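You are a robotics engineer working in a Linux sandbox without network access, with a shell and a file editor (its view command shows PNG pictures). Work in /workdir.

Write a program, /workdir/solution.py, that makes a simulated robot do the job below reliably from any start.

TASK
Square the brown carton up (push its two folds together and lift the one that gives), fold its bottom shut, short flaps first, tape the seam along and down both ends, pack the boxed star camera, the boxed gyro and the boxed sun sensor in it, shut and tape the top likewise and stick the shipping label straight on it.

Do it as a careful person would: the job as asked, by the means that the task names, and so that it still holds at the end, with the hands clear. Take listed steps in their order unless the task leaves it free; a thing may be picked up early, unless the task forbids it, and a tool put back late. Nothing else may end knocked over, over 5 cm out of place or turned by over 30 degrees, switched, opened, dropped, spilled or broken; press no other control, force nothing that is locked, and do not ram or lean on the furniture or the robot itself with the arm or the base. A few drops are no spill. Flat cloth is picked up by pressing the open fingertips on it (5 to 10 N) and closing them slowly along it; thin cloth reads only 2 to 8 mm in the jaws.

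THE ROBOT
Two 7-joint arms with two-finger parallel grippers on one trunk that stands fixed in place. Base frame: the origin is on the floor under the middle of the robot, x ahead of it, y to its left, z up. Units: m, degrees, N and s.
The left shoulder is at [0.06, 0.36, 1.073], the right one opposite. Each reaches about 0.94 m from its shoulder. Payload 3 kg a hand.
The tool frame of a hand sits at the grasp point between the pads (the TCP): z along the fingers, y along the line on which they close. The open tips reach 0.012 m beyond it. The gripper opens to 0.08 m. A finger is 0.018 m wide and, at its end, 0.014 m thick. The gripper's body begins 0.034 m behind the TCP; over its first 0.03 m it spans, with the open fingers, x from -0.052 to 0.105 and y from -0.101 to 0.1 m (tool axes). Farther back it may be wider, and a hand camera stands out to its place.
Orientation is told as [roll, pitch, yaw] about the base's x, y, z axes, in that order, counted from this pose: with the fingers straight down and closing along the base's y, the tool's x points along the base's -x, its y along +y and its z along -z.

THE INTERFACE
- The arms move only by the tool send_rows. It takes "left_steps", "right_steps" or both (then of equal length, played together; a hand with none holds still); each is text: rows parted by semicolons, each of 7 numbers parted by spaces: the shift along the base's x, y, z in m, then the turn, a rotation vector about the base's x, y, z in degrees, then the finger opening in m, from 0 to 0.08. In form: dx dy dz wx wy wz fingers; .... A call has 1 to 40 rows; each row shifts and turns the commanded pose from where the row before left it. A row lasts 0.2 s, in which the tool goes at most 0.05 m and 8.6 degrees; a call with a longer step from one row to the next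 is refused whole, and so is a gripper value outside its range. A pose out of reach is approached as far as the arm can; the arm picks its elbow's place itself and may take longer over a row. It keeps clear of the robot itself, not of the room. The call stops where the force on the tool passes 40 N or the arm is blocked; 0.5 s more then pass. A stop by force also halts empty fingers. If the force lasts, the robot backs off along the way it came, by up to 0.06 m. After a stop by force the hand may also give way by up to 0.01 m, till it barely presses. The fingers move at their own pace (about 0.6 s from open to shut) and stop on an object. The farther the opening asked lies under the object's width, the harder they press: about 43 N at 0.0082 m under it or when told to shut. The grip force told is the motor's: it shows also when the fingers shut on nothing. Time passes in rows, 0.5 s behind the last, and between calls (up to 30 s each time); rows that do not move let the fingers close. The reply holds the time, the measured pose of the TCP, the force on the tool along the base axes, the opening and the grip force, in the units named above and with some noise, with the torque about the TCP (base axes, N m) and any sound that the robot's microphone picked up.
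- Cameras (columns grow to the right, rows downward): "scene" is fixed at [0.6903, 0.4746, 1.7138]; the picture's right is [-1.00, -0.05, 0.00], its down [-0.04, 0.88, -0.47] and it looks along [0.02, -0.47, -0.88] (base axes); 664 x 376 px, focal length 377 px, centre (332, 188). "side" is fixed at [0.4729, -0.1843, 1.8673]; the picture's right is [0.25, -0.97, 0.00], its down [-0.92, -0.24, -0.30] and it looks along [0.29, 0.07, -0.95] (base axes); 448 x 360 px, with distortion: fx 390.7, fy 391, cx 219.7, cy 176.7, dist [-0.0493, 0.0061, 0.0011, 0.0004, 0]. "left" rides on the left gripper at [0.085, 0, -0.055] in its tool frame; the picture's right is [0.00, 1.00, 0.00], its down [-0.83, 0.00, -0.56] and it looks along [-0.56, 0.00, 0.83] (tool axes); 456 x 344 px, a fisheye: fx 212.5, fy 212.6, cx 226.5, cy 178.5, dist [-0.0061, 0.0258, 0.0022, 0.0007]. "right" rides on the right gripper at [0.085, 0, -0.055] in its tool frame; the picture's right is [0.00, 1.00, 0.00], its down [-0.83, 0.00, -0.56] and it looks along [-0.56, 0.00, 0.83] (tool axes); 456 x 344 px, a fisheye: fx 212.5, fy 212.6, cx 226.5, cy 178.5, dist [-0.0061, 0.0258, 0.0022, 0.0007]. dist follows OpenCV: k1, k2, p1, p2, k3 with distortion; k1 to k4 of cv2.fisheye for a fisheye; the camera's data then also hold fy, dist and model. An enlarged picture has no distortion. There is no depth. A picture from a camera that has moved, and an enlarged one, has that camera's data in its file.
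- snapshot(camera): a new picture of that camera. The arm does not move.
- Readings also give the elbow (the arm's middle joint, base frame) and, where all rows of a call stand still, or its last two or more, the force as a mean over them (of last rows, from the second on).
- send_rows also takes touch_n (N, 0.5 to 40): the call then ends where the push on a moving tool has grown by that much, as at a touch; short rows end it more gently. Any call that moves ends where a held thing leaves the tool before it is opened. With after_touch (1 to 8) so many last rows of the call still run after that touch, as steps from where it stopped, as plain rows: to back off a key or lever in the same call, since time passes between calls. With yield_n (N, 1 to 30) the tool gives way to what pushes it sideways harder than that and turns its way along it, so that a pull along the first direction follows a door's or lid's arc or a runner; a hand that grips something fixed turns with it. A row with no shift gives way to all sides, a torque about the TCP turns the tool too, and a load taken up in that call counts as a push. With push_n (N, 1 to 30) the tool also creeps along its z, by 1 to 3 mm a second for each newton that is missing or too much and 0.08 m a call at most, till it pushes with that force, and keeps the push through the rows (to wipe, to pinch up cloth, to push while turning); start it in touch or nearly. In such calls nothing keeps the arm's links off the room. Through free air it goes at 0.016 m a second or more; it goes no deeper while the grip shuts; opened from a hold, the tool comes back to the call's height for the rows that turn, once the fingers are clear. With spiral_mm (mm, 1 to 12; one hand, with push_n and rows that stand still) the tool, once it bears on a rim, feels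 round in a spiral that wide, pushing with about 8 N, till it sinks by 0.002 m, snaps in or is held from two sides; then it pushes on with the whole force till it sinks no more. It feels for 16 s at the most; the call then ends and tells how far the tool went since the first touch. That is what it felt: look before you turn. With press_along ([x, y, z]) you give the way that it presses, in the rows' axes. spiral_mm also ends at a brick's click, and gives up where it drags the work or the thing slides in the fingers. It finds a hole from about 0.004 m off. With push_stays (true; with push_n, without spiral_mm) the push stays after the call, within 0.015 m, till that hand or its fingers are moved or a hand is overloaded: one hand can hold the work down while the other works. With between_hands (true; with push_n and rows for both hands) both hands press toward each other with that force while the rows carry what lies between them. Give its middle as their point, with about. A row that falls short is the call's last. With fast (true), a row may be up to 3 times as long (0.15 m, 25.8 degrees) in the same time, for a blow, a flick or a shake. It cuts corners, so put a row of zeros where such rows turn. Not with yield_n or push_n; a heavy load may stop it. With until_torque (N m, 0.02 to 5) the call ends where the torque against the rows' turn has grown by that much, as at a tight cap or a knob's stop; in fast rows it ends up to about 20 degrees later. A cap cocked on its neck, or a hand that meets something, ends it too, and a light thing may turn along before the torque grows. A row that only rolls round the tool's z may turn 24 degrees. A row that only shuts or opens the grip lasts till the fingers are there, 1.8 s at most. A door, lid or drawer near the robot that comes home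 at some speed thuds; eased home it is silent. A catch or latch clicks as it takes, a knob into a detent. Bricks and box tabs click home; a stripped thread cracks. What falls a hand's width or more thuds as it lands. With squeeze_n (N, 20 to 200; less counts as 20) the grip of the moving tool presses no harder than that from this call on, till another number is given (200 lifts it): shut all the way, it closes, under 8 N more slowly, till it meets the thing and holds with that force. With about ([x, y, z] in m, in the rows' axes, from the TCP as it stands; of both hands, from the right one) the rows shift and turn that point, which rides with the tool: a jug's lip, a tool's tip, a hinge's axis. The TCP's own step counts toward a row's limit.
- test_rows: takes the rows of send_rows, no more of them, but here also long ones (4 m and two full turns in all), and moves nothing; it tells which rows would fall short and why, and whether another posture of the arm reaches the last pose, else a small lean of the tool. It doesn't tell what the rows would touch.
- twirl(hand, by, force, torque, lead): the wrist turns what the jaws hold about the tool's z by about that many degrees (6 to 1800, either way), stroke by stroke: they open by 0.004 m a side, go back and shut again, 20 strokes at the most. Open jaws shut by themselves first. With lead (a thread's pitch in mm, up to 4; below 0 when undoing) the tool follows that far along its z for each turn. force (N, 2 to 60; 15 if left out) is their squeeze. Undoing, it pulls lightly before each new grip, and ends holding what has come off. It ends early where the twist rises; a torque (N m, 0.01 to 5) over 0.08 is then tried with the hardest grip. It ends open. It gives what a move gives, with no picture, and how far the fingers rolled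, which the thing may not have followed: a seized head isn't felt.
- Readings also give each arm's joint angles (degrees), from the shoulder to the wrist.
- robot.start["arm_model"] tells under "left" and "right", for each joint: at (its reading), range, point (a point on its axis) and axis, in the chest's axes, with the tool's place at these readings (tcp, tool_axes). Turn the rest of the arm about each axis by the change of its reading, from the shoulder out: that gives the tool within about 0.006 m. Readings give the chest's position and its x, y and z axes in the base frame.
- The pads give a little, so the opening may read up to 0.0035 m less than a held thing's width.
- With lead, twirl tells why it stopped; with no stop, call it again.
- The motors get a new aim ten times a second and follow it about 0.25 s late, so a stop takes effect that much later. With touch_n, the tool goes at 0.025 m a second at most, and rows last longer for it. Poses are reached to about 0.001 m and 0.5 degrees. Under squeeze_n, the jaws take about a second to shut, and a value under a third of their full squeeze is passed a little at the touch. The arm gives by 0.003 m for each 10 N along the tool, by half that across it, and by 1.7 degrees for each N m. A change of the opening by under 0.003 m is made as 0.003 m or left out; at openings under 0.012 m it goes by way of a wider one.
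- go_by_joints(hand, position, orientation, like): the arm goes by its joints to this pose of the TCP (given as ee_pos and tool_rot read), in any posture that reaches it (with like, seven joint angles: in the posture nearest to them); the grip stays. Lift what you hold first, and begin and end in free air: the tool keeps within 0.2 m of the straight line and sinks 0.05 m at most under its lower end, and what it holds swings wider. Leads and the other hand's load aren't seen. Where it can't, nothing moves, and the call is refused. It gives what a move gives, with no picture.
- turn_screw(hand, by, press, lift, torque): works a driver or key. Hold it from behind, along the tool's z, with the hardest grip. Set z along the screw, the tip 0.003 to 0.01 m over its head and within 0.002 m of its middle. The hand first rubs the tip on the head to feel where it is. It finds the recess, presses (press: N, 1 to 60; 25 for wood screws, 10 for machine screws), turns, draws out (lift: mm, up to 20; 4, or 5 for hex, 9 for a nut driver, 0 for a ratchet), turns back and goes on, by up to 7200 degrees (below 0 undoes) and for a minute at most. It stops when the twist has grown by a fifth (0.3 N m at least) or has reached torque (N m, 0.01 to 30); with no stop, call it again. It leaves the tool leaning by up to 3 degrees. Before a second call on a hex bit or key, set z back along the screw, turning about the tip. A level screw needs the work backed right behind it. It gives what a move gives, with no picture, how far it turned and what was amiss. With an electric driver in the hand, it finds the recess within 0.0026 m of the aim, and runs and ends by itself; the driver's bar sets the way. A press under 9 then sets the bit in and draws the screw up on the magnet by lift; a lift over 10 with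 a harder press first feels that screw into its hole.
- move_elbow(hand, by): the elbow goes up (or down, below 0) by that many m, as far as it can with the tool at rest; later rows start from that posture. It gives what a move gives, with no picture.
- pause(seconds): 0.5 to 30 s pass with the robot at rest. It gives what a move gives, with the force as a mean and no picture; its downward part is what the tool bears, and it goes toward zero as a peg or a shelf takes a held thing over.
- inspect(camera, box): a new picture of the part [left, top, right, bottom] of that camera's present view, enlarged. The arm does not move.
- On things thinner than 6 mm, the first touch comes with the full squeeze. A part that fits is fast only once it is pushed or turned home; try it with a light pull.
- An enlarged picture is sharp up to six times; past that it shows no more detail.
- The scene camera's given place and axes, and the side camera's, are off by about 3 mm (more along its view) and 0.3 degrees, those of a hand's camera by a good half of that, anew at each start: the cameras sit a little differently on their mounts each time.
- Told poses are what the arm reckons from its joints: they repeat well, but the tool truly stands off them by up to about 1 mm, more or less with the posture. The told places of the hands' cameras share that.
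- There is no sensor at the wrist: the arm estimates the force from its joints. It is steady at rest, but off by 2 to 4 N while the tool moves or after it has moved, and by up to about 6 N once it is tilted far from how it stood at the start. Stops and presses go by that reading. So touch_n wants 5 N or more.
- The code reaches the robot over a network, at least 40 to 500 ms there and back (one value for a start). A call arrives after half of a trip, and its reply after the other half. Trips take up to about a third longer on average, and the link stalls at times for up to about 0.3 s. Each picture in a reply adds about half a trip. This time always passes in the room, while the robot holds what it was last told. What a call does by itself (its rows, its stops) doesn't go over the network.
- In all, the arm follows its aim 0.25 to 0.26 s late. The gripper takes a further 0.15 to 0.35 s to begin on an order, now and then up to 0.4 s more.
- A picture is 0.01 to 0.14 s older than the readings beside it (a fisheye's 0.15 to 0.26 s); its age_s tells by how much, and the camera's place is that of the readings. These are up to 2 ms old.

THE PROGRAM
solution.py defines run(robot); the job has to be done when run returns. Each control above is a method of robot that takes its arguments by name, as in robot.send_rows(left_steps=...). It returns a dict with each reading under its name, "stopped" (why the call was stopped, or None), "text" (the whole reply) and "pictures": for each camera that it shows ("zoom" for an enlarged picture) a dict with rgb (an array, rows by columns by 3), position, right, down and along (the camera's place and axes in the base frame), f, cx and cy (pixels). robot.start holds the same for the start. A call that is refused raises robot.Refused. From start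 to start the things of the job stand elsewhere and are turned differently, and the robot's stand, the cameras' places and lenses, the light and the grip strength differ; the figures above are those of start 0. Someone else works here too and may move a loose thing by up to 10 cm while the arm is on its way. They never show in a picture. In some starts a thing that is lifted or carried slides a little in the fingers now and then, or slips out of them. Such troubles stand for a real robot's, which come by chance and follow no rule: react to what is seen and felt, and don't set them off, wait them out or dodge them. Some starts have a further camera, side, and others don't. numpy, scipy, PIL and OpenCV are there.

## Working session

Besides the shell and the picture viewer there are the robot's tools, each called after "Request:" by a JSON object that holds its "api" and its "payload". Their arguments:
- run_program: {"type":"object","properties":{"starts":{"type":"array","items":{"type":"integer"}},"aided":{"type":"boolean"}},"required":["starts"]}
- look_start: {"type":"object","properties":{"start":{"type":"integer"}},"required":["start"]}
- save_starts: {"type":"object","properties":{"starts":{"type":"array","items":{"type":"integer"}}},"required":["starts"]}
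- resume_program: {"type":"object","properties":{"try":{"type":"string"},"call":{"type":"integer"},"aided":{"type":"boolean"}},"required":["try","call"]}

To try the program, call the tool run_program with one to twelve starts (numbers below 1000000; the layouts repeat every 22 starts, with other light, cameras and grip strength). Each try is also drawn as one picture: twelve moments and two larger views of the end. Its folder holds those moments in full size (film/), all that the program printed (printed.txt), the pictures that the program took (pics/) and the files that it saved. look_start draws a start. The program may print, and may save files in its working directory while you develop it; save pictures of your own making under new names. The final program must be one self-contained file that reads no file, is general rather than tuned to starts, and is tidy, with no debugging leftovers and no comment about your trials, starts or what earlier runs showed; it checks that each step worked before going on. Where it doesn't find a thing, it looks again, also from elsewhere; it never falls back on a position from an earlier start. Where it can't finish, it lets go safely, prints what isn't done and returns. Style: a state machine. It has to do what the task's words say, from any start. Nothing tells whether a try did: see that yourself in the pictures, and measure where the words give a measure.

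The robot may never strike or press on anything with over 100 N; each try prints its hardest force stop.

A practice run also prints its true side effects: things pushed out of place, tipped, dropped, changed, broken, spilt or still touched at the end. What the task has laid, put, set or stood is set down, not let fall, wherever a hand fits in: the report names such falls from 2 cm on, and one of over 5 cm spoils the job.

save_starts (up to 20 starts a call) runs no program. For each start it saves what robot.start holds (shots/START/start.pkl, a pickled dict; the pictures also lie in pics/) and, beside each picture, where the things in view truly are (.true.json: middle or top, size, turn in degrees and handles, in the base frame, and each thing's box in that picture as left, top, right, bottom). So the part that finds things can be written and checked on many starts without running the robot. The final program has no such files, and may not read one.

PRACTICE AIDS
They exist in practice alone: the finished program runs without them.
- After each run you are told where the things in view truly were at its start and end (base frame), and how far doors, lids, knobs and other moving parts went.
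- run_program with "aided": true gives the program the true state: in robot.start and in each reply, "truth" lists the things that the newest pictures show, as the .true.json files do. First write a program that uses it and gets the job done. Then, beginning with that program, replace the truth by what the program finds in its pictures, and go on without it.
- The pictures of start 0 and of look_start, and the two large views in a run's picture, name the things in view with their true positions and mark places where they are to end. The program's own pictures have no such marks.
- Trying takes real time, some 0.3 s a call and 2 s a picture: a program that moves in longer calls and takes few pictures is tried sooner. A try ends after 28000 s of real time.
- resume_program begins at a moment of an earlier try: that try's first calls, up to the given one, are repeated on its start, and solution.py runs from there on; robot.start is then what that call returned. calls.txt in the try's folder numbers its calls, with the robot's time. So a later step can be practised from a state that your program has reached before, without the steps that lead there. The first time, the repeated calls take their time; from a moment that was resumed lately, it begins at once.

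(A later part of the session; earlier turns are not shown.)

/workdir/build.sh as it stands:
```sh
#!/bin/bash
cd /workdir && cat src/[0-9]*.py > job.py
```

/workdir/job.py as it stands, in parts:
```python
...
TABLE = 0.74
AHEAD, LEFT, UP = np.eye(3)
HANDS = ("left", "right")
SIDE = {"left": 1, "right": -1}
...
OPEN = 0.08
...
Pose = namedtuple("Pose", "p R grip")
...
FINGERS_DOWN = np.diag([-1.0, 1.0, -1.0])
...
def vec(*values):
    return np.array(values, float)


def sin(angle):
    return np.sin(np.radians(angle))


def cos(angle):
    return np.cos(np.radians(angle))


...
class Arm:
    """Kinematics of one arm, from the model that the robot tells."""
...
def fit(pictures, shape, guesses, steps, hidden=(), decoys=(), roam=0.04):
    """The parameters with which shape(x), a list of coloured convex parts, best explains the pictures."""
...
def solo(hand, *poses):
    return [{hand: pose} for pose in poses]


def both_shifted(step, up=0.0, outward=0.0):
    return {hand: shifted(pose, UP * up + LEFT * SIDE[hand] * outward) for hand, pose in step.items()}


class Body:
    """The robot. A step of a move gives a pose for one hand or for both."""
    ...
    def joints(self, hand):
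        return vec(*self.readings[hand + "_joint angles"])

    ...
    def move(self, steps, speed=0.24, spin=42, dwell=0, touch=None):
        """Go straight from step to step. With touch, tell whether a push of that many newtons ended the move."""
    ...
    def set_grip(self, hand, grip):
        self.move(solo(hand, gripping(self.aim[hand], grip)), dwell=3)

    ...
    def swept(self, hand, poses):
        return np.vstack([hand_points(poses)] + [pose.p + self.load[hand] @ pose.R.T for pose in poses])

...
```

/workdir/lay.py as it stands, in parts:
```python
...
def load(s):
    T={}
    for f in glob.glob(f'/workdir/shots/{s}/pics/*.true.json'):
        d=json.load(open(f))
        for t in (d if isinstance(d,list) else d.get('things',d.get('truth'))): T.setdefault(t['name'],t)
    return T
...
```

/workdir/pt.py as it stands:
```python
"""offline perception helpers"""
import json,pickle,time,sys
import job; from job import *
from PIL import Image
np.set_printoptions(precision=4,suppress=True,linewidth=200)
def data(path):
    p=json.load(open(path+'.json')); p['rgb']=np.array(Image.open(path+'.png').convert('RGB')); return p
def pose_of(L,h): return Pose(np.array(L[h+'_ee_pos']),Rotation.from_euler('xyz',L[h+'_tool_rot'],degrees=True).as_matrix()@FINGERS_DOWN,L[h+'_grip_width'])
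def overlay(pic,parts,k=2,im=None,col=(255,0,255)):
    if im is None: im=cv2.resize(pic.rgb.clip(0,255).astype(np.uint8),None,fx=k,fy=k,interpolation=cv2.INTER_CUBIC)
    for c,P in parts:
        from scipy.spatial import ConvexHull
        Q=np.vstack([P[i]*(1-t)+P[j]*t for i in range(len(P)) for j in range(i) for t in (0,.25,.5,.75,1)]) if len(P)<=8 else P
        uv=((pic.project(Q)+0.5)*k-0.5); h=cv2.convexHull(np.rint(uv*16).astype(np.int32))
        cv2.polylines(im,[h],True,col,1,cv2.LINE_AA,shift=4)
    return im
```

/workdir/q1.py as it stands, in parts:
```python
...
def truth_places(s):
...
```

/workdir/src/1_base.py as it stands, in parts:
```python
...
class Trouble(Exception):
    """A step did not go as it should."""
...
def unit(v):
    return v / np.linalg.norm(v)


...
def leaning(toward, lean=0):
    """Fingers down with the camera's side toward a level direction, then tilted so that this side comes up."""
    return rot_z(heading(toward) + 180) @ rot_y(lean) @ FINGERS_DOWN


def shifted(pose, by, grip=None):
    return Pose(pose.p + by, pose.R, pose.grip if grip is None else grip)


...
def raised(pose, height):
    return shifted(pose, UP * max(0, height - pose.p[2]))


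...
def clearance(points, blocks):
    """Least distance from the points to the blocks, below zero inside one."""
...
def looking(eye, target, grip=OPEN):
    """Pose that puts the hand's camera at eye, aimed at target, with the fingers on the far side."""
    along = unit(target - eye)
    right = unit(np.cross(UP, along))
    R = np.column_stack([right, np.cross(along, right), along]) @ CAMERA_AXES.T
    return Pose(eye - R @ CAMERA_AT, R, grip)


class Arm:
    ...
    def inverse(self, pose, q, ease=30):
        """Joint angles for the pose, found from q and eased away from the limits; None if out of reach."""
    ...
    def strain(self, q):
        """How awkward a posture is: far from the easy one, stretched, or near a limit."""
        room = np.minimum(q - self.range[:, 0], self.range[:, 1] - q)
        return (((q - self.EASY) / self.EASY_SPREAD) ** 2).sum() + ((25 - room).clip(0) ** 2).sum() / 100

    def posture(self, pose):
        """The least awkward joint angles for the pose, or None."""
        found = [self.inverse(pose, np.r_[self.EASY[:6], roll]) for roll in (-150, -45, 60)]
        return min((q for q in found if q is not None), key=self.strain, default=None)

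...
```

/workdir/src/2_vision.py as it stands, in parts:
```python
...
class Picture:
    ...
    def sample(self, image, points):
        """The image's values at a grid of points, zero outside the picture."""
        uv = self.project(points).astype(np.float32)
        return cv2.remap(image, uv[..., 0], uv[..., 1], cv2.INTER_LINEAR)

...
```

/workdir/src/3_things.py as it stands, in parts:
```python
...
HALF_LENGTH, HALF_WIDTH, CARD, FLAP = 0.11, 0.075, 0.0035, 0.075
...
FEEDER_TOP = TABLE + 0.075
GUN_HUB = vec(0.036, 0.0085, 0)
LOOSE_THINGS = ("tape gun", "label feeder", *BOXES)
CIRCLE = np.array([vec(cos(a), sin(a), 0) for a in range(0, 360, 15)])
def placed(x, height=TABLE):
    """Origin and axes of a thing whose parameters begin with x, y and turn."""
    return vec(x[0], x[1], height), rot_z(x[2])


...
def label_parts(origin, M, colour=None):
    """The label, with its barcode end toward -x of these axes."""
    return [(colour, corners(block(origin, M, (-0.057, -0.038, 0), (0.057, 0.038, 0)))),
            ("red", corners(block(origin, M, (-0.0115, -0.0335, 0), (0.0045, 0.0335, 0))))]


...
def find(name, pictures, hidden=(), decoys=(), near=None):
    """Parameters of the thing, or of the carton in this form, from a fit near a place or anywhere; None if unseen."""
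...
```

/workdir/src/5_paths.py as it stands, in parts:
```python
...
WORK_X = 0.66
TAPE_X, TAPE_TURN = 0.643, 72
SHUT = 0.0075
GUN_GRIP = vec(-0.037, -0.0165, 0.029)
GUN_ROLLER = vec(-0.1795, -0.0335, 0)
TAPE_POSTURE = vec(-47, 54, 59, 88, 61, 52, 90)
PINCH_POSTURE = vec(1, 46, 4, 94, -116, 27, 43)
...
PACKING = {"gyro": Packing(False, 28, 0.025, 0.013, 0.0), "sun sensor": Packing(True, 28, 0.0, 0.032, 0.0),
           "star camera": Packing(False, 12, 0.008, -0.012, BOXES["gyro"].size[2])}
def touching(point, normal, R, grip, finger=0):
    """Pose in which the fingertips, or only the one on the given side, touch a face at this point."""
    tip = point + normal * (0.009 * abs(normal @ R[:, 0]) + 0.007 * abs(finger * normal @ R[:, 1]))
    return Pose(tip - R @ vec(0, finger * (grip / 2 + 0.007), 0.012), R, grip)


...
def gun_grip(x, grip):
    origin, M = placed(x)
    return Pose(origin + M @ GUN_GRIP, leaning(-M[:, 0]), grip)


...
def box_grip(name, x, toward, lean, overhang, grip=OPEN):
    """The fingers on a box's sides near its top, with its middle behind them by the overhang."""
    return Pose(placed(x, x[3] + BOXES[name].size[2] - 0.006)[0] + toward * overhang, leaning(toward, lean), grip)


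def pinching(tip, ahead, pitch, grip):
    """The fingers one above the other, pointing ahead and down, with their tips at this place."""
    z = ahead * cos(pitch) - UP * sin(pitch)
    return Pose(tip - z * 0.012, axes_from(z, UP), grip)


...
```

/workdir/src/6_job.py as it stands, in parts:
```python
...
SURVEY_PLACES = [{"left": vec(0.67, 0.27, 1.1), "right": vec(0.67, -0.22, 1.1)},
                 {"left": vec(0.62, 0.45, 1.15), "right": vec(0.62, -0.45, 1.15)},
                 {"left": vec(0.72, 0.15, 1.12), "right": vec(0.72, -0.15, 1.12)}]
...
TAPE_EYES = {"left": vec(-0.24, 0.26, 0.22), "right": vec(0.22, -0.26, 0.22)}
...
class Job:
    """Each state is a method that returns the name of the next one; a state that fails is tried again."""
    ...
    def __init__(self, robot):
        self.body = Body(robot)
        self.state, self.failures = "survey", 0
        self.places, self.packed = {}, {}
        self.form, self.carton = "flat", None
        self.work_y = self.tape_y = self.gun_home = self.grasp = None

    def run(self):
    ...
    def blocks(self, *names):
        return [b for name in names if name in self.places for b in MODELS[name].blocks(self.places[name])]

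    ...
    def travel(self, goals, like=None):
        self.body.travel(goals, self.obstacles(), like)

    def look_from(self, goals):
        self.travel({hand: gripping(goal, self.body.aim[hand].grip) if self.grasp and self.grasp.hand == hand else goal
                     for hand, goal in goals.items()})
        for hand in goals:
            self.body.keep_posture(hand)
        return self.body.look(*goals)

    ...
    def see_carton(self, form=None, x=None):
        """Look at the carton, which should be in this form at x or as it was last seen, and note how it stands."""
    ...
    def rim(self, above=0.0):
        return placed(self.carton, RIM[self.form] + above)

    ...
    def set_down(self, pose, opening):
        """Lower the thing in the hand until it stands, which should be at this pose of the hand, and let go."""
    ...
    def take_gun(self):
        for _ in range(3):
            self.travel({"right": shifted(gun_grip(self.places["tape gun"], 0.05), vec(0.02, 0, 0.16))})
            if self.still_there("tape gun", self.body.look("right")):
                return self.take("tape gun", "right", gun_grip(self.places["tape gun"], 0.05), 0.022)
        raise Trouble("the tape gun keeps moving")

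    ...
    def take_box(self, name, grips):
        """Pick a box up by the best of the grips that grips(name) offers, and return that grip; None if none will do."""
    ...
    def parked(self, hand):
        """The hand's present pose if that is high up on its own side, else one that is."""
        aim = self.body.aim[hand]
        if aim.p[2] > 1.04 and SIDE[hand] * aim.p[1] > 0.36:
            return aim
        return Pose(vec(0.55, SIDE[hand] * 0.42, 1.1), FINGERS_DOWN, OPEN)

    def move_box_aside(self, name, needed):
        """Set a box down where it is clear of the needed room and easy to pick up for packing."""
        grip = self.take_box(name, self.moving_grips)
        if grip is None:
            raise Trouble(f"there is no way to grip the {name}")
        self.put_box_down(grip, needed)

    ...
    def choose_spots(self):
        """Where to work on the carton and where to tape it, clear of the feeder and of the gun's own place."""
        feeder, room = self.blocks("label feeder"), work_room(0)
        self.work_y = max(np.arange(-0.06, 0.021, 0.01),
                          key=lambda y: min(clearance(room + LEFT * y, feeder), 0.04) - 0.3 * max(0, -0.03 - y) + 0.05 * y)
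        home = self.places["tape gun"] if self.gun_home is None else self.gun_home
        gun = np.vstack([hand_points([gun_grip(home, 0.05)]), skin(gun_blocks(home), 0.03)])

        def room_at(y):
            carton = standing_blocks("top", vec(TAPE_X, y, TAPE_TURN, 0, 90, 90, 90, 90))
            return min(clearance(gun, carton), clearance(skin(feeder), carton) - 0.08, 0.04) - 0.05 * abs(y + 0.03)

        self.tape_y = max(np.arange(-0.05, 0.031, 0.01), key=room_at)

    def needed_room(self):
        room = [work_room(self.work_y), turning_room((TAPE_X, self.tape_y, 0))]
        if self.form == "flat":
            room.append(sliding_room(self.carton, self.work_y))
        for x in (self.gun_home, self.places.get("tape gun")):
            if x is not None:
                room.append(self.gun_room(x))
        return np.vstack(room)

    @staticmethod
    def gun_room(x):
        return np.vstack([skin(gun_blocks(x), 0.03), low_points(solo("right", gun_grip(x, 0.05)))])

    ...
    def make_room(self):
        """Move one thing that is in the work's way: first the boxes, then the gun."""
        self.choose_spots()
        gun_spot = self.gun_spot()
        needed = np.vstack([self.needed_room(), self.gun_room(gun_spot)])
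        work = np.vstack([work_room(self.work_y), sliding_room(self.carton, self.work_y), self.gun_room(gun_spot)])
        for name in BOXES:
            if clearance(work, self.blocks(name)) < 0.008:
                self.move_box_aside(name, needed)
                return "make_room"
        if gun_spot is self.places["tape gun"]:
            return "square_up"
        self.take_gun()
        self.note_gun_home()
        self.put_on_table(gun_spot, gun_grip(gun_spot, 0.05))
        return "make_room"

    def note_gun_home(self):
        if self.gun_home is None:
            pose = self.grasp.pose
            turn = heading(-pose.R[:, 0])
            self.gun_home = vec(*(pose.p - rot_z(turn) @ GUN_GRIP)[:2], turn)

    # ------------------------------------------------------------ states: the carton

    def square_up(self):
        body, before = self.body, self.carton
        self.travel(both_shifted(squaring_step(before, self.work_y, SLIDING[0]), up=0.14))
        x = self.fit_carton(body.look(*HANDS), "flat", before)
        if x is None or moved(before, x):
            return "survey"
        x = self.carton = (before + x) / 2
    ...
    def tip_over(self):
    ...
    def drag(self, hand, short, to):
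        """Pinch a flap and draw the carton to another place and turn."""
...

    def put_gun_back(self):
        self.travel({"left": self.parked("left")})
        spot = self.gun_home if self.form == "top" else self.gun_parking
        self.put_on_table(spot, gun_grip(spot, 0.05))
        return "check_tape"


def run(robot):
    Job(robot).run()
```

```bash
cd /workdir && python3 - <<'E'
s=open('src/6_job.py').read()
s=s.replace('''        self.work_y = self.tape_y = self.gun_home = self.grasp = None
''','''        self.gun_taken_from = []
        self.work_y = self.tape_y = self.grasp = None
''')
s=s.replace('''            if self.still_there("tape gun", self.body.look("right")):
                return self.take(''','''            if self.still_there("tape gun", self.body.look("right")):
                self.gun_taken_from.append(self.places["tape gun"])
                return self.take(''')
s=s.replace('''        home = self.places["tape gun"] if self.gun_home is None else self.gun_home
''','''        home = self.gun_places()[0]
''')
s=s.replace('''        for x in (self.gun_home, self.places.get("tape gun")):
            if x is not None:
                room.append(self.gun_room(x))
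        return np.vstack(room)
''','''        return np.vstack(room + [self.gun_room(x) for x in self.gun_places()])

    def gun_places(self):
        """Where the gun belongs and where it lies."""
        return self.gun_taken_from[:1] + [self.places["tape gun"]]
''')
s=s.replace('''        self.note_gun_home()
''','')
a=s.index('    def note_gun_home'); b=s.index('    # ------------------------------------------------------------ states: the carton')
s=s[:a]+s[b:]
a=s.index('    def put_gun_back')
s=s[:a]+'''    def put_gun_back(self):
        self.travel({"left": self.parked("left")})
        spot = self.gun_taken_from[0 if self.form == "top" else -1]
        self.put_on_table(spot, gun_grip(spot, 0.05))
        return "check_tape"

    def check_tape(self):
        pictures = self.see_carton()
        top = self.rim(SHUT)[0]
        pictures += self.look_from({hand: looking(top + eye, top - UP * 0.03) for hand, eye in TAPE_EYES.items()})
        self.taped = taped_shares(pictures, *self.rim(SHUT))
        return "tip_on_end" if self.form == "bottom" else "take_label"

    def tip_on_end(self):
        self.tip_over()
        self.see_carton("on end", (WORK_X + 0.01, self.work_y, 0))
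        return "set_upright"

    def set_upright(self):
        self.tip_over()
        self.see_carton("top", (WORK_X + 0.01, self.work_y, 90, 0, 0, 0, 0, 0))
        return "spread_flaps"

    def spread_flaps(self):
        """Bend the long flaps outward, to make room for the hand."""
        body, step = self.body, partial(long_flap_step, *self.rim(), inside=True)
        first = max(*self.carton[6:8], 0)
        self.travel(both_shifted(step(first, 0.055, 20, 0.016), up=0.045))
        body.move([step(first, 0.055, 20, 0.016)], speed=0.08)
        body.move([step(angle, 0.055, 20) for angle in (-20, -40, -55, -65)], speed=0.04, dwell=20)
        body.move([step(-45, 0.055, 20), step(-30, 0.06, 20)], speed=0.06)
        body.move([both_shifted(body.aim, up=0.06)])
        self.carton[6:8] = -35
        self.see_carton()
        if max(self.carton[6:8]) > -22:
            raise Trouble("a long flap has sprung back")
        return "pack"

    # ------------------------------------------------------------ states: packing

    def packing_pose(self, name):
        way, (rim, M) = PACKING[name], self.rim()
        x = vec(*(rim + M[:, 0] * (way.across - way.overhang))[:2], 0, FLOOR + way.floor)
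        return box_grip(name, x, M[:, 0], way.lean, way.overhang, 0.0)

    def pack(self):
        body, name = self.body, next(name for name in PACKING if name not in self.packed)
        grip = self.take_box(name, self.packing_grips)
        if grip is None:
            self.move_box_aside(name, self.needed_room())
            return "pack"
        pose = self.packing_pose(name)
        self.travel({grip.hand: raised(pose, 0.975)})
        slip = self.slip()
        body.move(solo(grip.hand, shifted(pose, UP * 0.1)), speed=0.15)
        self.set_down(pose, OPEN if PACKING[name].long_grip else 0.07)
        body.move(solo(grip.hand, raised(body.aim[grip.hand], 0.975)), speed=0.12)
        self.packed[name] = self.see_packed(name, body.look(grip.hand))
        if name == "gyro":
            self.push_gyro_to_wall(grip.hand)
        self.see_carton()
        return "pack" if len(self.packed) < len(PACKING) else "turn_lengthwise"

    def see_packed(self, name, pictures):
        way, (rim, M) = PACKING[name], self.rim()
        guess = vec(*(rim + M[:, 0] * (way.across - way.overhang))[:2], self.carton[2] + 90 * way.long_grip, FLOOR + way.floor)
        x = find(name, pictures, near=[guess])
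        if x is None:
            raise Trouble(f"the {name} is not seen in the carton")
        return x

    def push_gyro_to_wall(self, hand):
        body, (rim, M) = self.body, self.rim()
        foot = vec(*rim[:2], FLOOR + 0.036)

        def at(across, up=0.0):
            return Pose(foot + M[:, 0] * across + UP * up, leaning(M[:, 0], 35), 0.02)

        body.move(solo(hand, at(0.047, 0.18), at(0.047, 0.05)), speed=0.15)
        body.move(solo(hand, at(0.047)), speed=0.06)
        body.move(solo(hand, at(0.015)), speed=0.03)
        body.move(solo(hand, at(0.03, 0.01), at(0.03, 0.18)), speed=0.12)

    def turn_lengthwise(self):
        self.drag("left", True, vec(WORK_X, self.work_y, 0))
        return "fold_short_flaps"

    # ------------------------------------------------------------ states: the label

    def take_label(self):
        body = self.body
        self.travel({"right": self.parked("right")})
        for _ in range(3):
            label, M = placed(self.places["label feeder"], FEEDER_TOP)
            eye = label + vec(-0.14, 0, 0.2)
            if not self.still_there("label feeder", self.look_from({"left": looking(eye, label)})):
                continue
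            label, M = placed(self.places["label feeder"], FEEDER_TOP)
            ahead = M[:, 0]
            crease = label - ahead * 0.019

            def at(back, up, grip, pitch=28):
                return pinching(crease - ahead * back + UP * up, ahead, pitch, grip)

            self.travel({"left": at(0.075, 0.03, 0.03)}, PINCH_POSTURE)
            break
        else:
            raise Trouble("the label feeder keeps moving")
        body.move(solo("left", at(0.06, 0.001, 0.03)), speed=0.1)
        body.move(solo("left", at(0.019, 0.001, 0.03), at(0.021, 0.014, 0.03)), speed=0.04)
        body.set_grip("left", 0.0)
        body.move(solo("left", at(0.06, 0.02, 0.0), at(0.14, 0.075, 0.0, 38)), speed=0.05)
        return "stick_label"

    def stick_label(self):
        body, (top, M) = self.body, self.rim(SHUT - 0.0015)
        ahead, across = -M[:, 1], M[:, 0]
        middle = top + across * LABEL_OFFSET
        far_end = middle + ahead * 0.057

        def laying(slope, pitch, up=0.0, grip=0.0, back=0.0):
            crease = far_end + (UP * sin(slope) - ahead * cos(slope)) * 0.0755 + UP * up
            return pinching(crease + (UP * sin(pitch) - ahead * cos(pitch)) * (0.024 + back), ahead, pitch, grip)

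        def pressing(along, up):
            return touching(middle + ahead * along + UP * up, UP, leaning(across, 50), 0.024)

        self.travel({"right": shifted(pressing(0.019, 0.08), across * -0.1)})
        body.move(solo("left", raised(body.aim["left"], laying(48, 38, 0.04).p[2]), laying(48, 38, 0.04)), speed=0.15)
        body.move(solo("left", laying(48, 38, 0.005), laying(30, 42), laying(15, 46), laying(3, 48)), speed=0.03, spin=15)
        body.move(solo("right", pressing(0.019, 0.03)), speed=0.1)
        body.move(solo("right", pressing(0.019, -0.006)), speed=0.03, dwell=3)
        body.set_grip("left", 0.014)
        body.move(solo("left", laying(3, 48, grip=0.02, back=0.03)), speed=0.02)
        body.move(solo("left", laying(3, 48, grip=0.02, back=0.08)), speed=0.08)
        self.travel({"left": self.parked("left")})
        for along in (-0.028, 0.028):
            body.move(solo("right", shifted(body.aim["right"], UP * 0.03), pressing(along, 0.024)), speed=0.1)
            body.move(solo("right", pressing(along, -0.006)), speed=0.03, dwell=5)
        body.move(solo("right", shifted(body.aim["right"], UP * 0.06)), speed=0.1)
        return "check_label"

    def check_label(self):
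        pictures = self.see_carton()
        top, M = self.rim(SHUT - 0.0015)
        self.label = fit(pictures, lambda x: label_parts(*placed(x, top[2]), "paper"),
                         [(*(top + M[:, 0] * LABEL_OFFSET)[:2], self.carton[2] - 90)], (0.005, 0.005, 4))
        return "finish"

    def finish(self):
        self.travel({hand: self.parked(hand) for hand in HANDS})
        return "done"


def run(robot):
    Job(robot).run()
'''
open('src/6_job.py','w').write(s)
s=open('src/5_paths.py').read()
s=s.replace('SHUT = 0.0075\n','SHUT = 0.0075\nFLOOR = TABLE + 0.005\nLABEL_OFFSET = 0.03\n')
open('src/5_paths.py','w').write(s)
s=open('src/3_things.py').read()
s+='''

def taped_shares(pictures, top, M):
    """How much of the far end, the seam and the near end looks warmer than the card beside it, as tape does."""
    across, seam = M[:, 0], M[:, 1]
    ends = [(top + seam * side * (HALF_LENGTH + CARD) - np.outer(np.linspace(0.01, 0.04, 12), UP), seam * side)
            for side in (-1, 1)]
    shares = []
    for line, normal in (ends[0], (top + np.outer(np.linspace(-0.1, 0.1, 40), seam), UP), ends[1]):
        taped = np.zeros(len(line), bool)
        for p in pictures:
            if unit(p.eye - line[0]) @ normal > 0.2:
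                warmth = p.sample(p.maps["warmth"], line + across * vec(-0.055, 0.055, -0.01, 0.01)[:, None, None])
                taped |= warmth[2:].min(0) > warmth[:2].mean(0) + 0.06
        shares.append(taped.mean())
    return shares
'''
open('src/3_things.py','w').write(s)
E
./build.sh
cat > mock.py <<'E'
"""kinematic mock: runs the job with ideal perception, to find bugs and reach problems"""
from pt import *
from q1 import truth_places
import traceback
class Refused(Exception): pass
class Mock:
    Refused=Refused
    def __init__(s,n):
        s.start=pickle.load(open(f'shots/{n}/start.pkl','rb')); s.arm={h:Arm(s.start,h) for h in HANDS}
        s.q={h:np.array(s.start[h+'_joint angles'],float) for h in HANDS}; s.pose={h:pose_of(s.start,h) for h in HANDS}
        s.t=0; s.calls=0; s.joint=0; s.pics=0; s.job=None; s.worst={}; s.minroom={}
    def reply(s,stopped=None):
        r=dict(stopped=stopped,text='',t=s.t); s.calls+=1
        for h in HANDS:
            p=s.pose[h]; r[h+'_ee_pos']=list(p.p); r[h+'_tool_rot']=list(Rotation.from_matrix(p.R@FINGERS_DOWN).as_euler('xyz',degrees=True))
            r[h+'_grip_width']=p.grip; r[h+'_joint angles']=list(s.q[h]); r[h+'_force']=[0,15*SIDE[h],0]
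        return r
    def send_rows(s,touch_n=None,**k):
        n=0
        for h in HANDS:
            if h+'_steps' not in k: continue
            rows=[list(map(float,r.split())) for r in k[h+'_steps'].split(';')]; n=len(rows); assert n<=40
            P=[]
            for r in rows:
                assert np.linalg.norm(r[:3])<=0.05 and np.linalg.norm(r[3:6])<=8.6 and 0<=r[6]<=0.08,r
                p=s.pose[h]; s.pose[h]=Pose(p.p+r[:3],Rotation.from_rotvec(r[3:6],degrees=True).as_matrix()@p.R,r[6]); P.append(s.pose[h])
                q=s.arm[h].inverse(s.pose[h],s.q[h],ease=1)
                if q is None: print('   !! short',s.job.state,h,s.pose[h].p,s.q[h].round()); q=s.arm[h].posture(s.pose[h]); q=s.q[h] if q is None else q
                s.q[h]=q; key=(s.job.state,h); s.worst[key]=max(s.worst.get(key,0),s.arm[h].strain(q))
            j=s.job; B=j.blocks(*[n for n in j.places if not(np.linalg.norm(j.places[n][:2]-s.pose[h].p[:2])<0.06)])
            c=clearance(j.body.swept(h,P[::2]),B); s.minroom[j.state]=min(s.minroom.get(j.state,1),c)
        s.t+=n*0.2+0.9
        if touch_n:
            if s.job.state=='tape': pass
            return s.reply('the force changed by as much as was asked')
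        return s.reply()
    def pause(s,seconds): s.t+=seconds; return s.reply()
    def go_by_joints(s,hand,position,orientation,like):
        p=Pose(np.array(position),Rotation.from_euler('xyz',orientation,degrees=True).as_matrix()@FINGERS_DOWN,s.pose[hand].grip)
        q=s.arm[hand].inverse(p,like,ease=0)
        if q is None: raise Refused('joints')
        if VERB: print('   joints',s.job.state,hand,s.q[hand].round(),'->',q.round())
        s.q[hand]=q; s.pose[hand]=p; s.t+=4; s.joint+=1; return s.reply()
class MJob(Job):
    def slip(s): s.body.robot.pics+=1; return np.zeros(3)
    def search(s,*names):
        s.look_from({hand: Pose(place, FINGERS_DOWN, OPEN) for hand, place in SURVEY_PLACES[0].items()})
        s.places.update(s.P); s.carton=s.C
    def still_there(s,n,p): return True
    def fit_carton(s,p,form,x): return x
    def see_packed(s,n,p): return None
    def take(s,name,hand,pose,width):
        b=s.body; op=b.pose; b.pose=lambda h: op(h)._replace(grip=width); Job.take(s,name,hand,pose,width); del b.pose
        s.log.append(f'{name[:4]}:{hand[0]}')
    def put_on_table(s,x,pose): s.log.append(str(x[:3].round(2))); Job.put_on_table(s,x,pose)
    def check_label(s): s.see_carton(); return 'finish'
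def look(s,*h): s.robot.pics+=len(h); return []
Body.look=look
VERB=len(sys.argv)==2
LEAF={0:(1.077,-.098,-11),1:(1.03,-.025,6),2:(1.01,.065,-16),3:(1.009,.11,-5),4:(1.038,.091,-11),5:(1.026,.047,-17),6:(1.087,.038,-2),7:(1.044,.109,0),8:(1.069,-.045,1),9:(1.003,-.006,-5),10:(1.091,.058,4),11:(1.09,.04,-1),12:(1.03,.08,-2),16:(1.066,-.049,-10),18:(1.057,.053,-8),20:(1.1,.027,-8),21:(1.096,-.034,1)}
for n in map(int,sys.argv[1:]):
    r=Mock(n); j=MJob(r); r.job=j; j.P=truth_places(n); j.C=j.P.pop('lying'); j.log=[]
    j.P['tape gun']=j.P.pop('gun'); j.P['label feeder']=j.P.pop('feeder'); j.P['leaflet']=vec(*LEAF.get(n,(1.1,0,0)))
    t0=time.time()
    while j.state!='done':
        st=j.state; t1=time.time(); j.step()
        if VERB: print(st,round(r.t),'cpu',round(time.time()-t1,1),{h:round(r.worst.get((st,h),0),1) for h in HANDS},round(r.minroom.get(st,1),3))
    print(n,'last',st,'y',round(j.work_y,2),round(j.tape_y,2),'t',round(r.t),'calls',r.calls,'joints',r.joint,'pics',r.pics,'cpu',round(time.time()-t0),' '.join(j.log),{k:round(v*1000) for k,v in r.minroom.items() if v<0.008})
E
python3 mock.py 0
```

```text
survey 2 cpu 0.1 {'left': np.float64(0.2), 'right': np.float64(0.5)} 1
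make_room 18 cpu 0.2 {'left': 0, 'right': np.float64(0.6)} 0.019
make_room 18 cpu 0.0 {'left': 0, 'right': np.float64(0.6)} 0.019
square_up 51 cpu 0.3 {'left': np.float64(1.2), 'right': np.float64(0.7)} 0.021
stand_up 70 cpu 0.2 {'left': np.float64(3.7), 'right': np.float64(3.2)} 0.03
fold_short_flaps 90 cpu 0.2 {'left': np.float64(0.5), 'right': np.float64(0.5)} 0.111
turn_for_taping 110 cpu 0.2 {'left': np.float64(0.3), 'right': np.float64(0.5)} 0.288
fold_long_flaps 128 cpu 0.2 {'left': np.float64(0.7), 'right': np.float64(1.2)} 0.154
   joints tape right [-22.  32.  23.  87.  87.  71.  92.] -> [-48.  47.  62.  88.  62.  53.  96.]
tape 194 cpu 0.3 {'left': np.float64(1.9), 'right': np.float64(7.1)} 0.025
put_gun_back 208 cpu 0.1 {'left': np.float64(0.5), 'right': np.float64(3.7)} 0.019
check_tape: a pose is out of reach
check_tape 211 cpu 0.1 {'left': np.float64(0.3), 'right': np.float64(0.3)} 0.043
0 last check_tape y -0.03 -0.03 t 211 calls 82 joints 1 pics 23 cpu 2 tape:r [ 0.8  -0.38  0.  ] tape:r [ 0.8  -0.38  0.  ] {}
```

```bash
cd /workdir && ls && wc -l src/*.py && cat build.sh && cat src/1_base.py
```

```text
__pycache__
build.sh
cmdlog.pkl
dev.py
g1.py
job.py
kin.py
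lay.py
laymap.py
lib.py
mock.py
mont.py
p1.py
p2.py
pics
pt.py
q1.py
runs
shots
solution.py
src
start0
summ.py
t1.py
t10.py
t11.py
t12.py
t13.py
t14.py
t2.py
t3.py
t4.py
t5.py
t6.py
t7.py
t8.py
t9.py
v
  258 src/1_base.py
  205 src/2_vision.py
  192 src/3_things.py
  142 src/4_body.py
  168 src/5_paths.py
  618 src/6_job.py
 1583 total
#!/bin/bash
cd /workdir && cat src/[0-9]*.py > job.py
"""Squares up the brown carton, tapes its bottom, packs the three boxed instruments, tapes its top and labels it.

Everything is found with the two hand cameras, by fitting models of the things to their coloured outlines.
The job is a state machine (class Job): each state looks, acts, checks its result and names the next state.
Lengths are in metres and angles in degrees, in the base frame unless stated otherwise.
"""
import itertools
from collections import namedtuple
from functools import partial

import cv2
import numpy as np
from scipy.spatial.transform import Rotation

TABLE = 0.74
AHEAD, LEFT, UP = np.eye(3)
HANDS = ("left", "right")
SIDE = {"left": 1, "right": -1}
OTHER = {"left": "right", "right": "left"}
OPEN = 0.08


class Trouble(Exception):
    """A step did not go as it should."""


# ---------------------------------------------------------------- geometry

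Pose = namedtuple("Pose", "p R grip")
Block = namedtuple("Block", "centre R half")
FINGERS_DOWN = np.diag([-1.0, 1.0, -1.0])
CORNERS = np.array(list(itertools.product((-1.0, 1.0), repeat=3)))


def vec(*values):
    return np.array(values, float)


def sin(angle):
    return np.sin(np.radians(angle))


def cos(angle):
    return np.cos(np.radians(angle))


def wrap(angle, period=360):
    return (angle + period / 2) % period - period / 2


def unit(v):
    return v / np.linalg.norm(v)


def heading(v):
    return np.degrees(np.arctan2(v[1], v[0]))


def rot_y(angle):
    c, s = cos(angle), sin(angle)
    return np.array([[c, 0, s], [0, 1, 0], [-s, 0, c]])


def rot_z(angle):
    c, s = cos(angle), sin(angle)
    return np.array([[c, -s, 0], [s, c, 0], [0, 0, 1]])


def rot_vector(R):
    return Rotation.from_matrix(R).as_rotvec(degrees=True)


def nearest_rotation(M):
    u, _, vt = np.linalg.svd(np.array(M, float))
    return u @ vt


def axes_from(z, y):
    """Tool axes with the fingers along z, closing along y."""
    y = unit(y - z * (y @ z))
    return np.column_stack([np.cross(y, z), y, z])


def leaning(toward, lean=0):
    """Fingers down with the camera's side toward a level direction, then tilted so that this side comes up."""
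    return rot_z(heading(toward) + 180) @ rot_y(lean) @ FINGERS_DOWN


def shifted(pose, by, grip=None):
    return Pose(pose.p + by, pose.R, pose.grip if grip is None else grip)


def gripping(pose, grip):
    return Pose(pose.p, pose.R, grip)


def raised(pose, height):
    return shifted(pose, UP * max(0, height - pose.p[2]))


def strides(a, b, length, angle):
    """How many strides of at most this length and angle lead from pose a to pose b."""
    turn = np.linalg.norm(rot_vector(b.R @ a.R.T))
    return max(1, int(np.ceil(max(np.linalg.norm(b.p - a.p) / length, turn / angle) - 1e-6)))


def divided(a, b, n):
    """The n poses in equal strides after a up to b."""
    turn = np.radians(rot_vector(b.R @ a.R.T))
    return [Pose(a.p + (b.p - a.p) * i / n, cv2.Rodrigues(turn * i / n)[0] @ a.R, b.grip) for i in range(1, n + 1)]


def densely(poses, length=0.03, angle=10):
    return poses[:1] + [p for a, b in zip(poses, poses[1:]) for p in divided(a, b, strides(a, b, length, angle))]


def block(origin, R, low, high):
    low, high = np.array(low, float), np.array(high, float)
    return Block(origin + R @ (low + high) / 2, R, np.abs(high - low) / 2)


def corners(b):
    return b.centre + (CORNERS * b.half) @ b.R.T


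def clearance(points, blocks):
    """Least distance from the points to the blocks, below zero inside one."""
    least = 1.0
    for b in blocks:
        beyond = np.abs((points - b.centre) @ b.R) - b.half
        least = min(least, (np.linalg.norm(beyond.clip(0), axis=1) + beyond.max(1).clip(None, 0)).min())
    return least


def skin(blocks, spacing=0.018):
    """Points spread over the faces of the blocks."""
    points = []
    for b in blocks:
        grid = np.array(list(itertools.product(*(np.linspace(-1, 1, int(2 * h / spacing) + 2) for h in b.half))))
        points.append(b.centre + (grid[np.abs(grid).max(1) == 1] * b.half) @ b.R.T)
    return np.vstack(points)


# ---------------------------------------------------------------- the robot's shape and kinematics

CAMERA_AT = vec(0.085, 0, -0.055)
CAMERA_AXES = nearest_rotation([[0, -0.827, -0.562], [1, 0, 0], [0, -0.562, 0.827]])


def hand_blocks(pose, camera=True):
    w = pose.grip / 2
    spans = [((-0.024, -0.102, -0.07), (0.024, 0.102, -0.034)), ((-0.032, -0.1, -0.11), (0.032, 0.1, -0.065)),
             ((-0.052, -0.017, -0.082), (-0.02, 0.017, -0.045)), ((-0.046, -0.046, -0.21), (0.046, 0.046, -0.11))]
    for side in (-1, 1):
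        spans += [((-0.01, side * w, -0.012), (0.01, side * (w + 0.015), 0.012)),
                  ((-0.011, side * (w + 0.003), -0.034), (0.011, side * (w + 0.027), -0.01))]
    if camera:
        spans += [((0.075, -0.015, -0.082), (0.11, 0.015, -0.049)), ((0.03, -0.01, -0.105), (0.09, 0.01, -0.07))]
    return [block(pose.p, pose.R, *span) for span in spans]


HAND_SKINS = {}


def hand_points(poses):
    """Points on the hand's surface in all these poses."""
    points = []
    for pose in poses:
        grip = round(pose.grip, 2)
        if grip not in HAND_SKINS:
            HAND_SKINS[grip] = skin(hand_blocks(Pose(np.zeros(3), np.eye(3), grip)))
        points.append(pose.p + HAND_SKINS[grip] @ pose.R.T)
    return np.vstack(points)


def looking(eye, target, grip=OPEN):
    """Pose that puts the hand's camera at eye, aimed at target, with the fingers on the far side."""
    along = unit(target - eye)
    right = unit(np.cross(UP, along))
    R = np.column_stack([right, np.cross(along, right), along]) @ CAMERA_AXES.T
    return Pose(eye - R @ CAMERA_AT, R, grip)


class Arm:
    """Kinematics of one arm, from the model that the robot tells."""

    EASY = vec(0, 15, 0, 110, 0, 65, -20)
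    EASY_SPREAD = vec(60, 60, 60, 80, 80, 70, 200)

    def __init__(self, start, hand):
        model = start["arm_model"][hand]
        chest, axes = np.array(start["chest position"]), np.array(start["chest axes"]).T
        self.at, self.range = np.array(model["at"]), np.array(model["range"])
        self.points = chest + np.array(model["point"]) @ axes.T
        self.axes = np.array([unit(axes @ a) for a in model["axis"]])
        self.skew = np.array([np.cross(np.eye(3), a) for a in self.axes])
        self.tcp = chest + axes @ model["tcp"]
        self.tool = nearest_rotation(axes @ np.array(model["tool_axes"]).T)

    def forward(self, q):
        """Tool position and axes, and each joint's point and axis."""
        t = np.radians(q - self.at)[:, None, None]
        turns = np.eye(3) + np.sin(t) * self.skew + (1 - np.cos(t)) * (self.skew @ self.skew)
        R, shift, points, axes = np.eye(3), np.zeros(3), np.empty((7, 3)), np.empty((7, 3))
        for i in range(7):
            points[i], axes[i] = R @ self.points[i] + shift, R @ self.axes[i]
            R = R @ turns[i]
            shift = points[i] - R @ self.points[i]
        return R @ self.tcp + shift, R @ self.tool, points, axes

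    def inverse(self, pose, q, ease=30):
        """Joint angles for the pose, found from q and eased away from the limits; None if out of reach."""
        q = np.array(q, float)
        middle, half = self.range.mean(1), np.ptp(self.range, axis=1) / 2
        for step in range(ease + 25):
            p, R, points, axes = self.forward(q)
            error = np.r_[pose.p - p, 0.3 * cv2.Rodrigues(pose.R @ R.T)[0].ravel()]
            if step >= ease and np.linalg.norm(error) < 5e-4:
                return q
            J = np.vstack([np.cross(axes, p - points).T, 0.3 * axes.T])
            used = (q - middle) / half
            weighted = np.clip(1 - used ** 12, 0.02, 1)[:, None] * J.T
            inverse = weighted @ np.linalg.inv(J @ weighted + 2e-4 * np.eye(6))
            dq = inverse @ error
            if step < ease:
                pull = -0.3 * used ** 7 - 4 * (q - self.EASY) / self.EASY_SPREAD ** 2
                dq += pull - inverse @ (J @ pull)
            dq *= min(1, 0.4 / (np.abs(dq).max() + 1e-9))
            q = np.clip(q + np.degrees(dq), self.range[:, 0], self.range[:, 1])
        return None

    def strain(self, q):
        """How awkward a posture is: far from the easy one, stretched, or near a limit."""
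        room = np.minimum(q - self.range[:, 0], self.range[:, 1] - q)
        return (((q - self.EASY) / self.EASY_SPREAD) ** 2).sum() + ((25 - room).clip(0) ** 2).sum() / 100

    def posture(self, pose):
        """The least awkward joint angles for the pose, or None."""
        found = [self.inverse(pose, np.r_[self.EASY[:6], roll]) for roll in (-150, -45, 60)]
        return min((q for q in found if q is not None), key=self.strain, default=None)

    def follow(self, q, poses):
        """The joint angles after going straight through the poses from q, or None if they cannot be followed."""
        for pose in densely([Pose(*self.forward(q)[:2], 0), *poses], 0.06, 15)[1:]:
            q = self.inverse(pose, q, ease=3)
            if q is None:
                return None
        return q

    def link_blocks(self, q):
        """Rough blocks round the forearm and the wrist."""
        points = self.forward(q)[2]
        blocks = []
        for a, b in ((points[3], points[4]), (points[4], points[6])):
            R = axes_from(unit(b - a), vec(0.1, 1, 0.01))
            blocks.append(block(a, R, (-0.09, -0.09, -0.06), (0.09, 0.09, np.linalg.norm(b - a) + 0.06)))
        return blocks
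```

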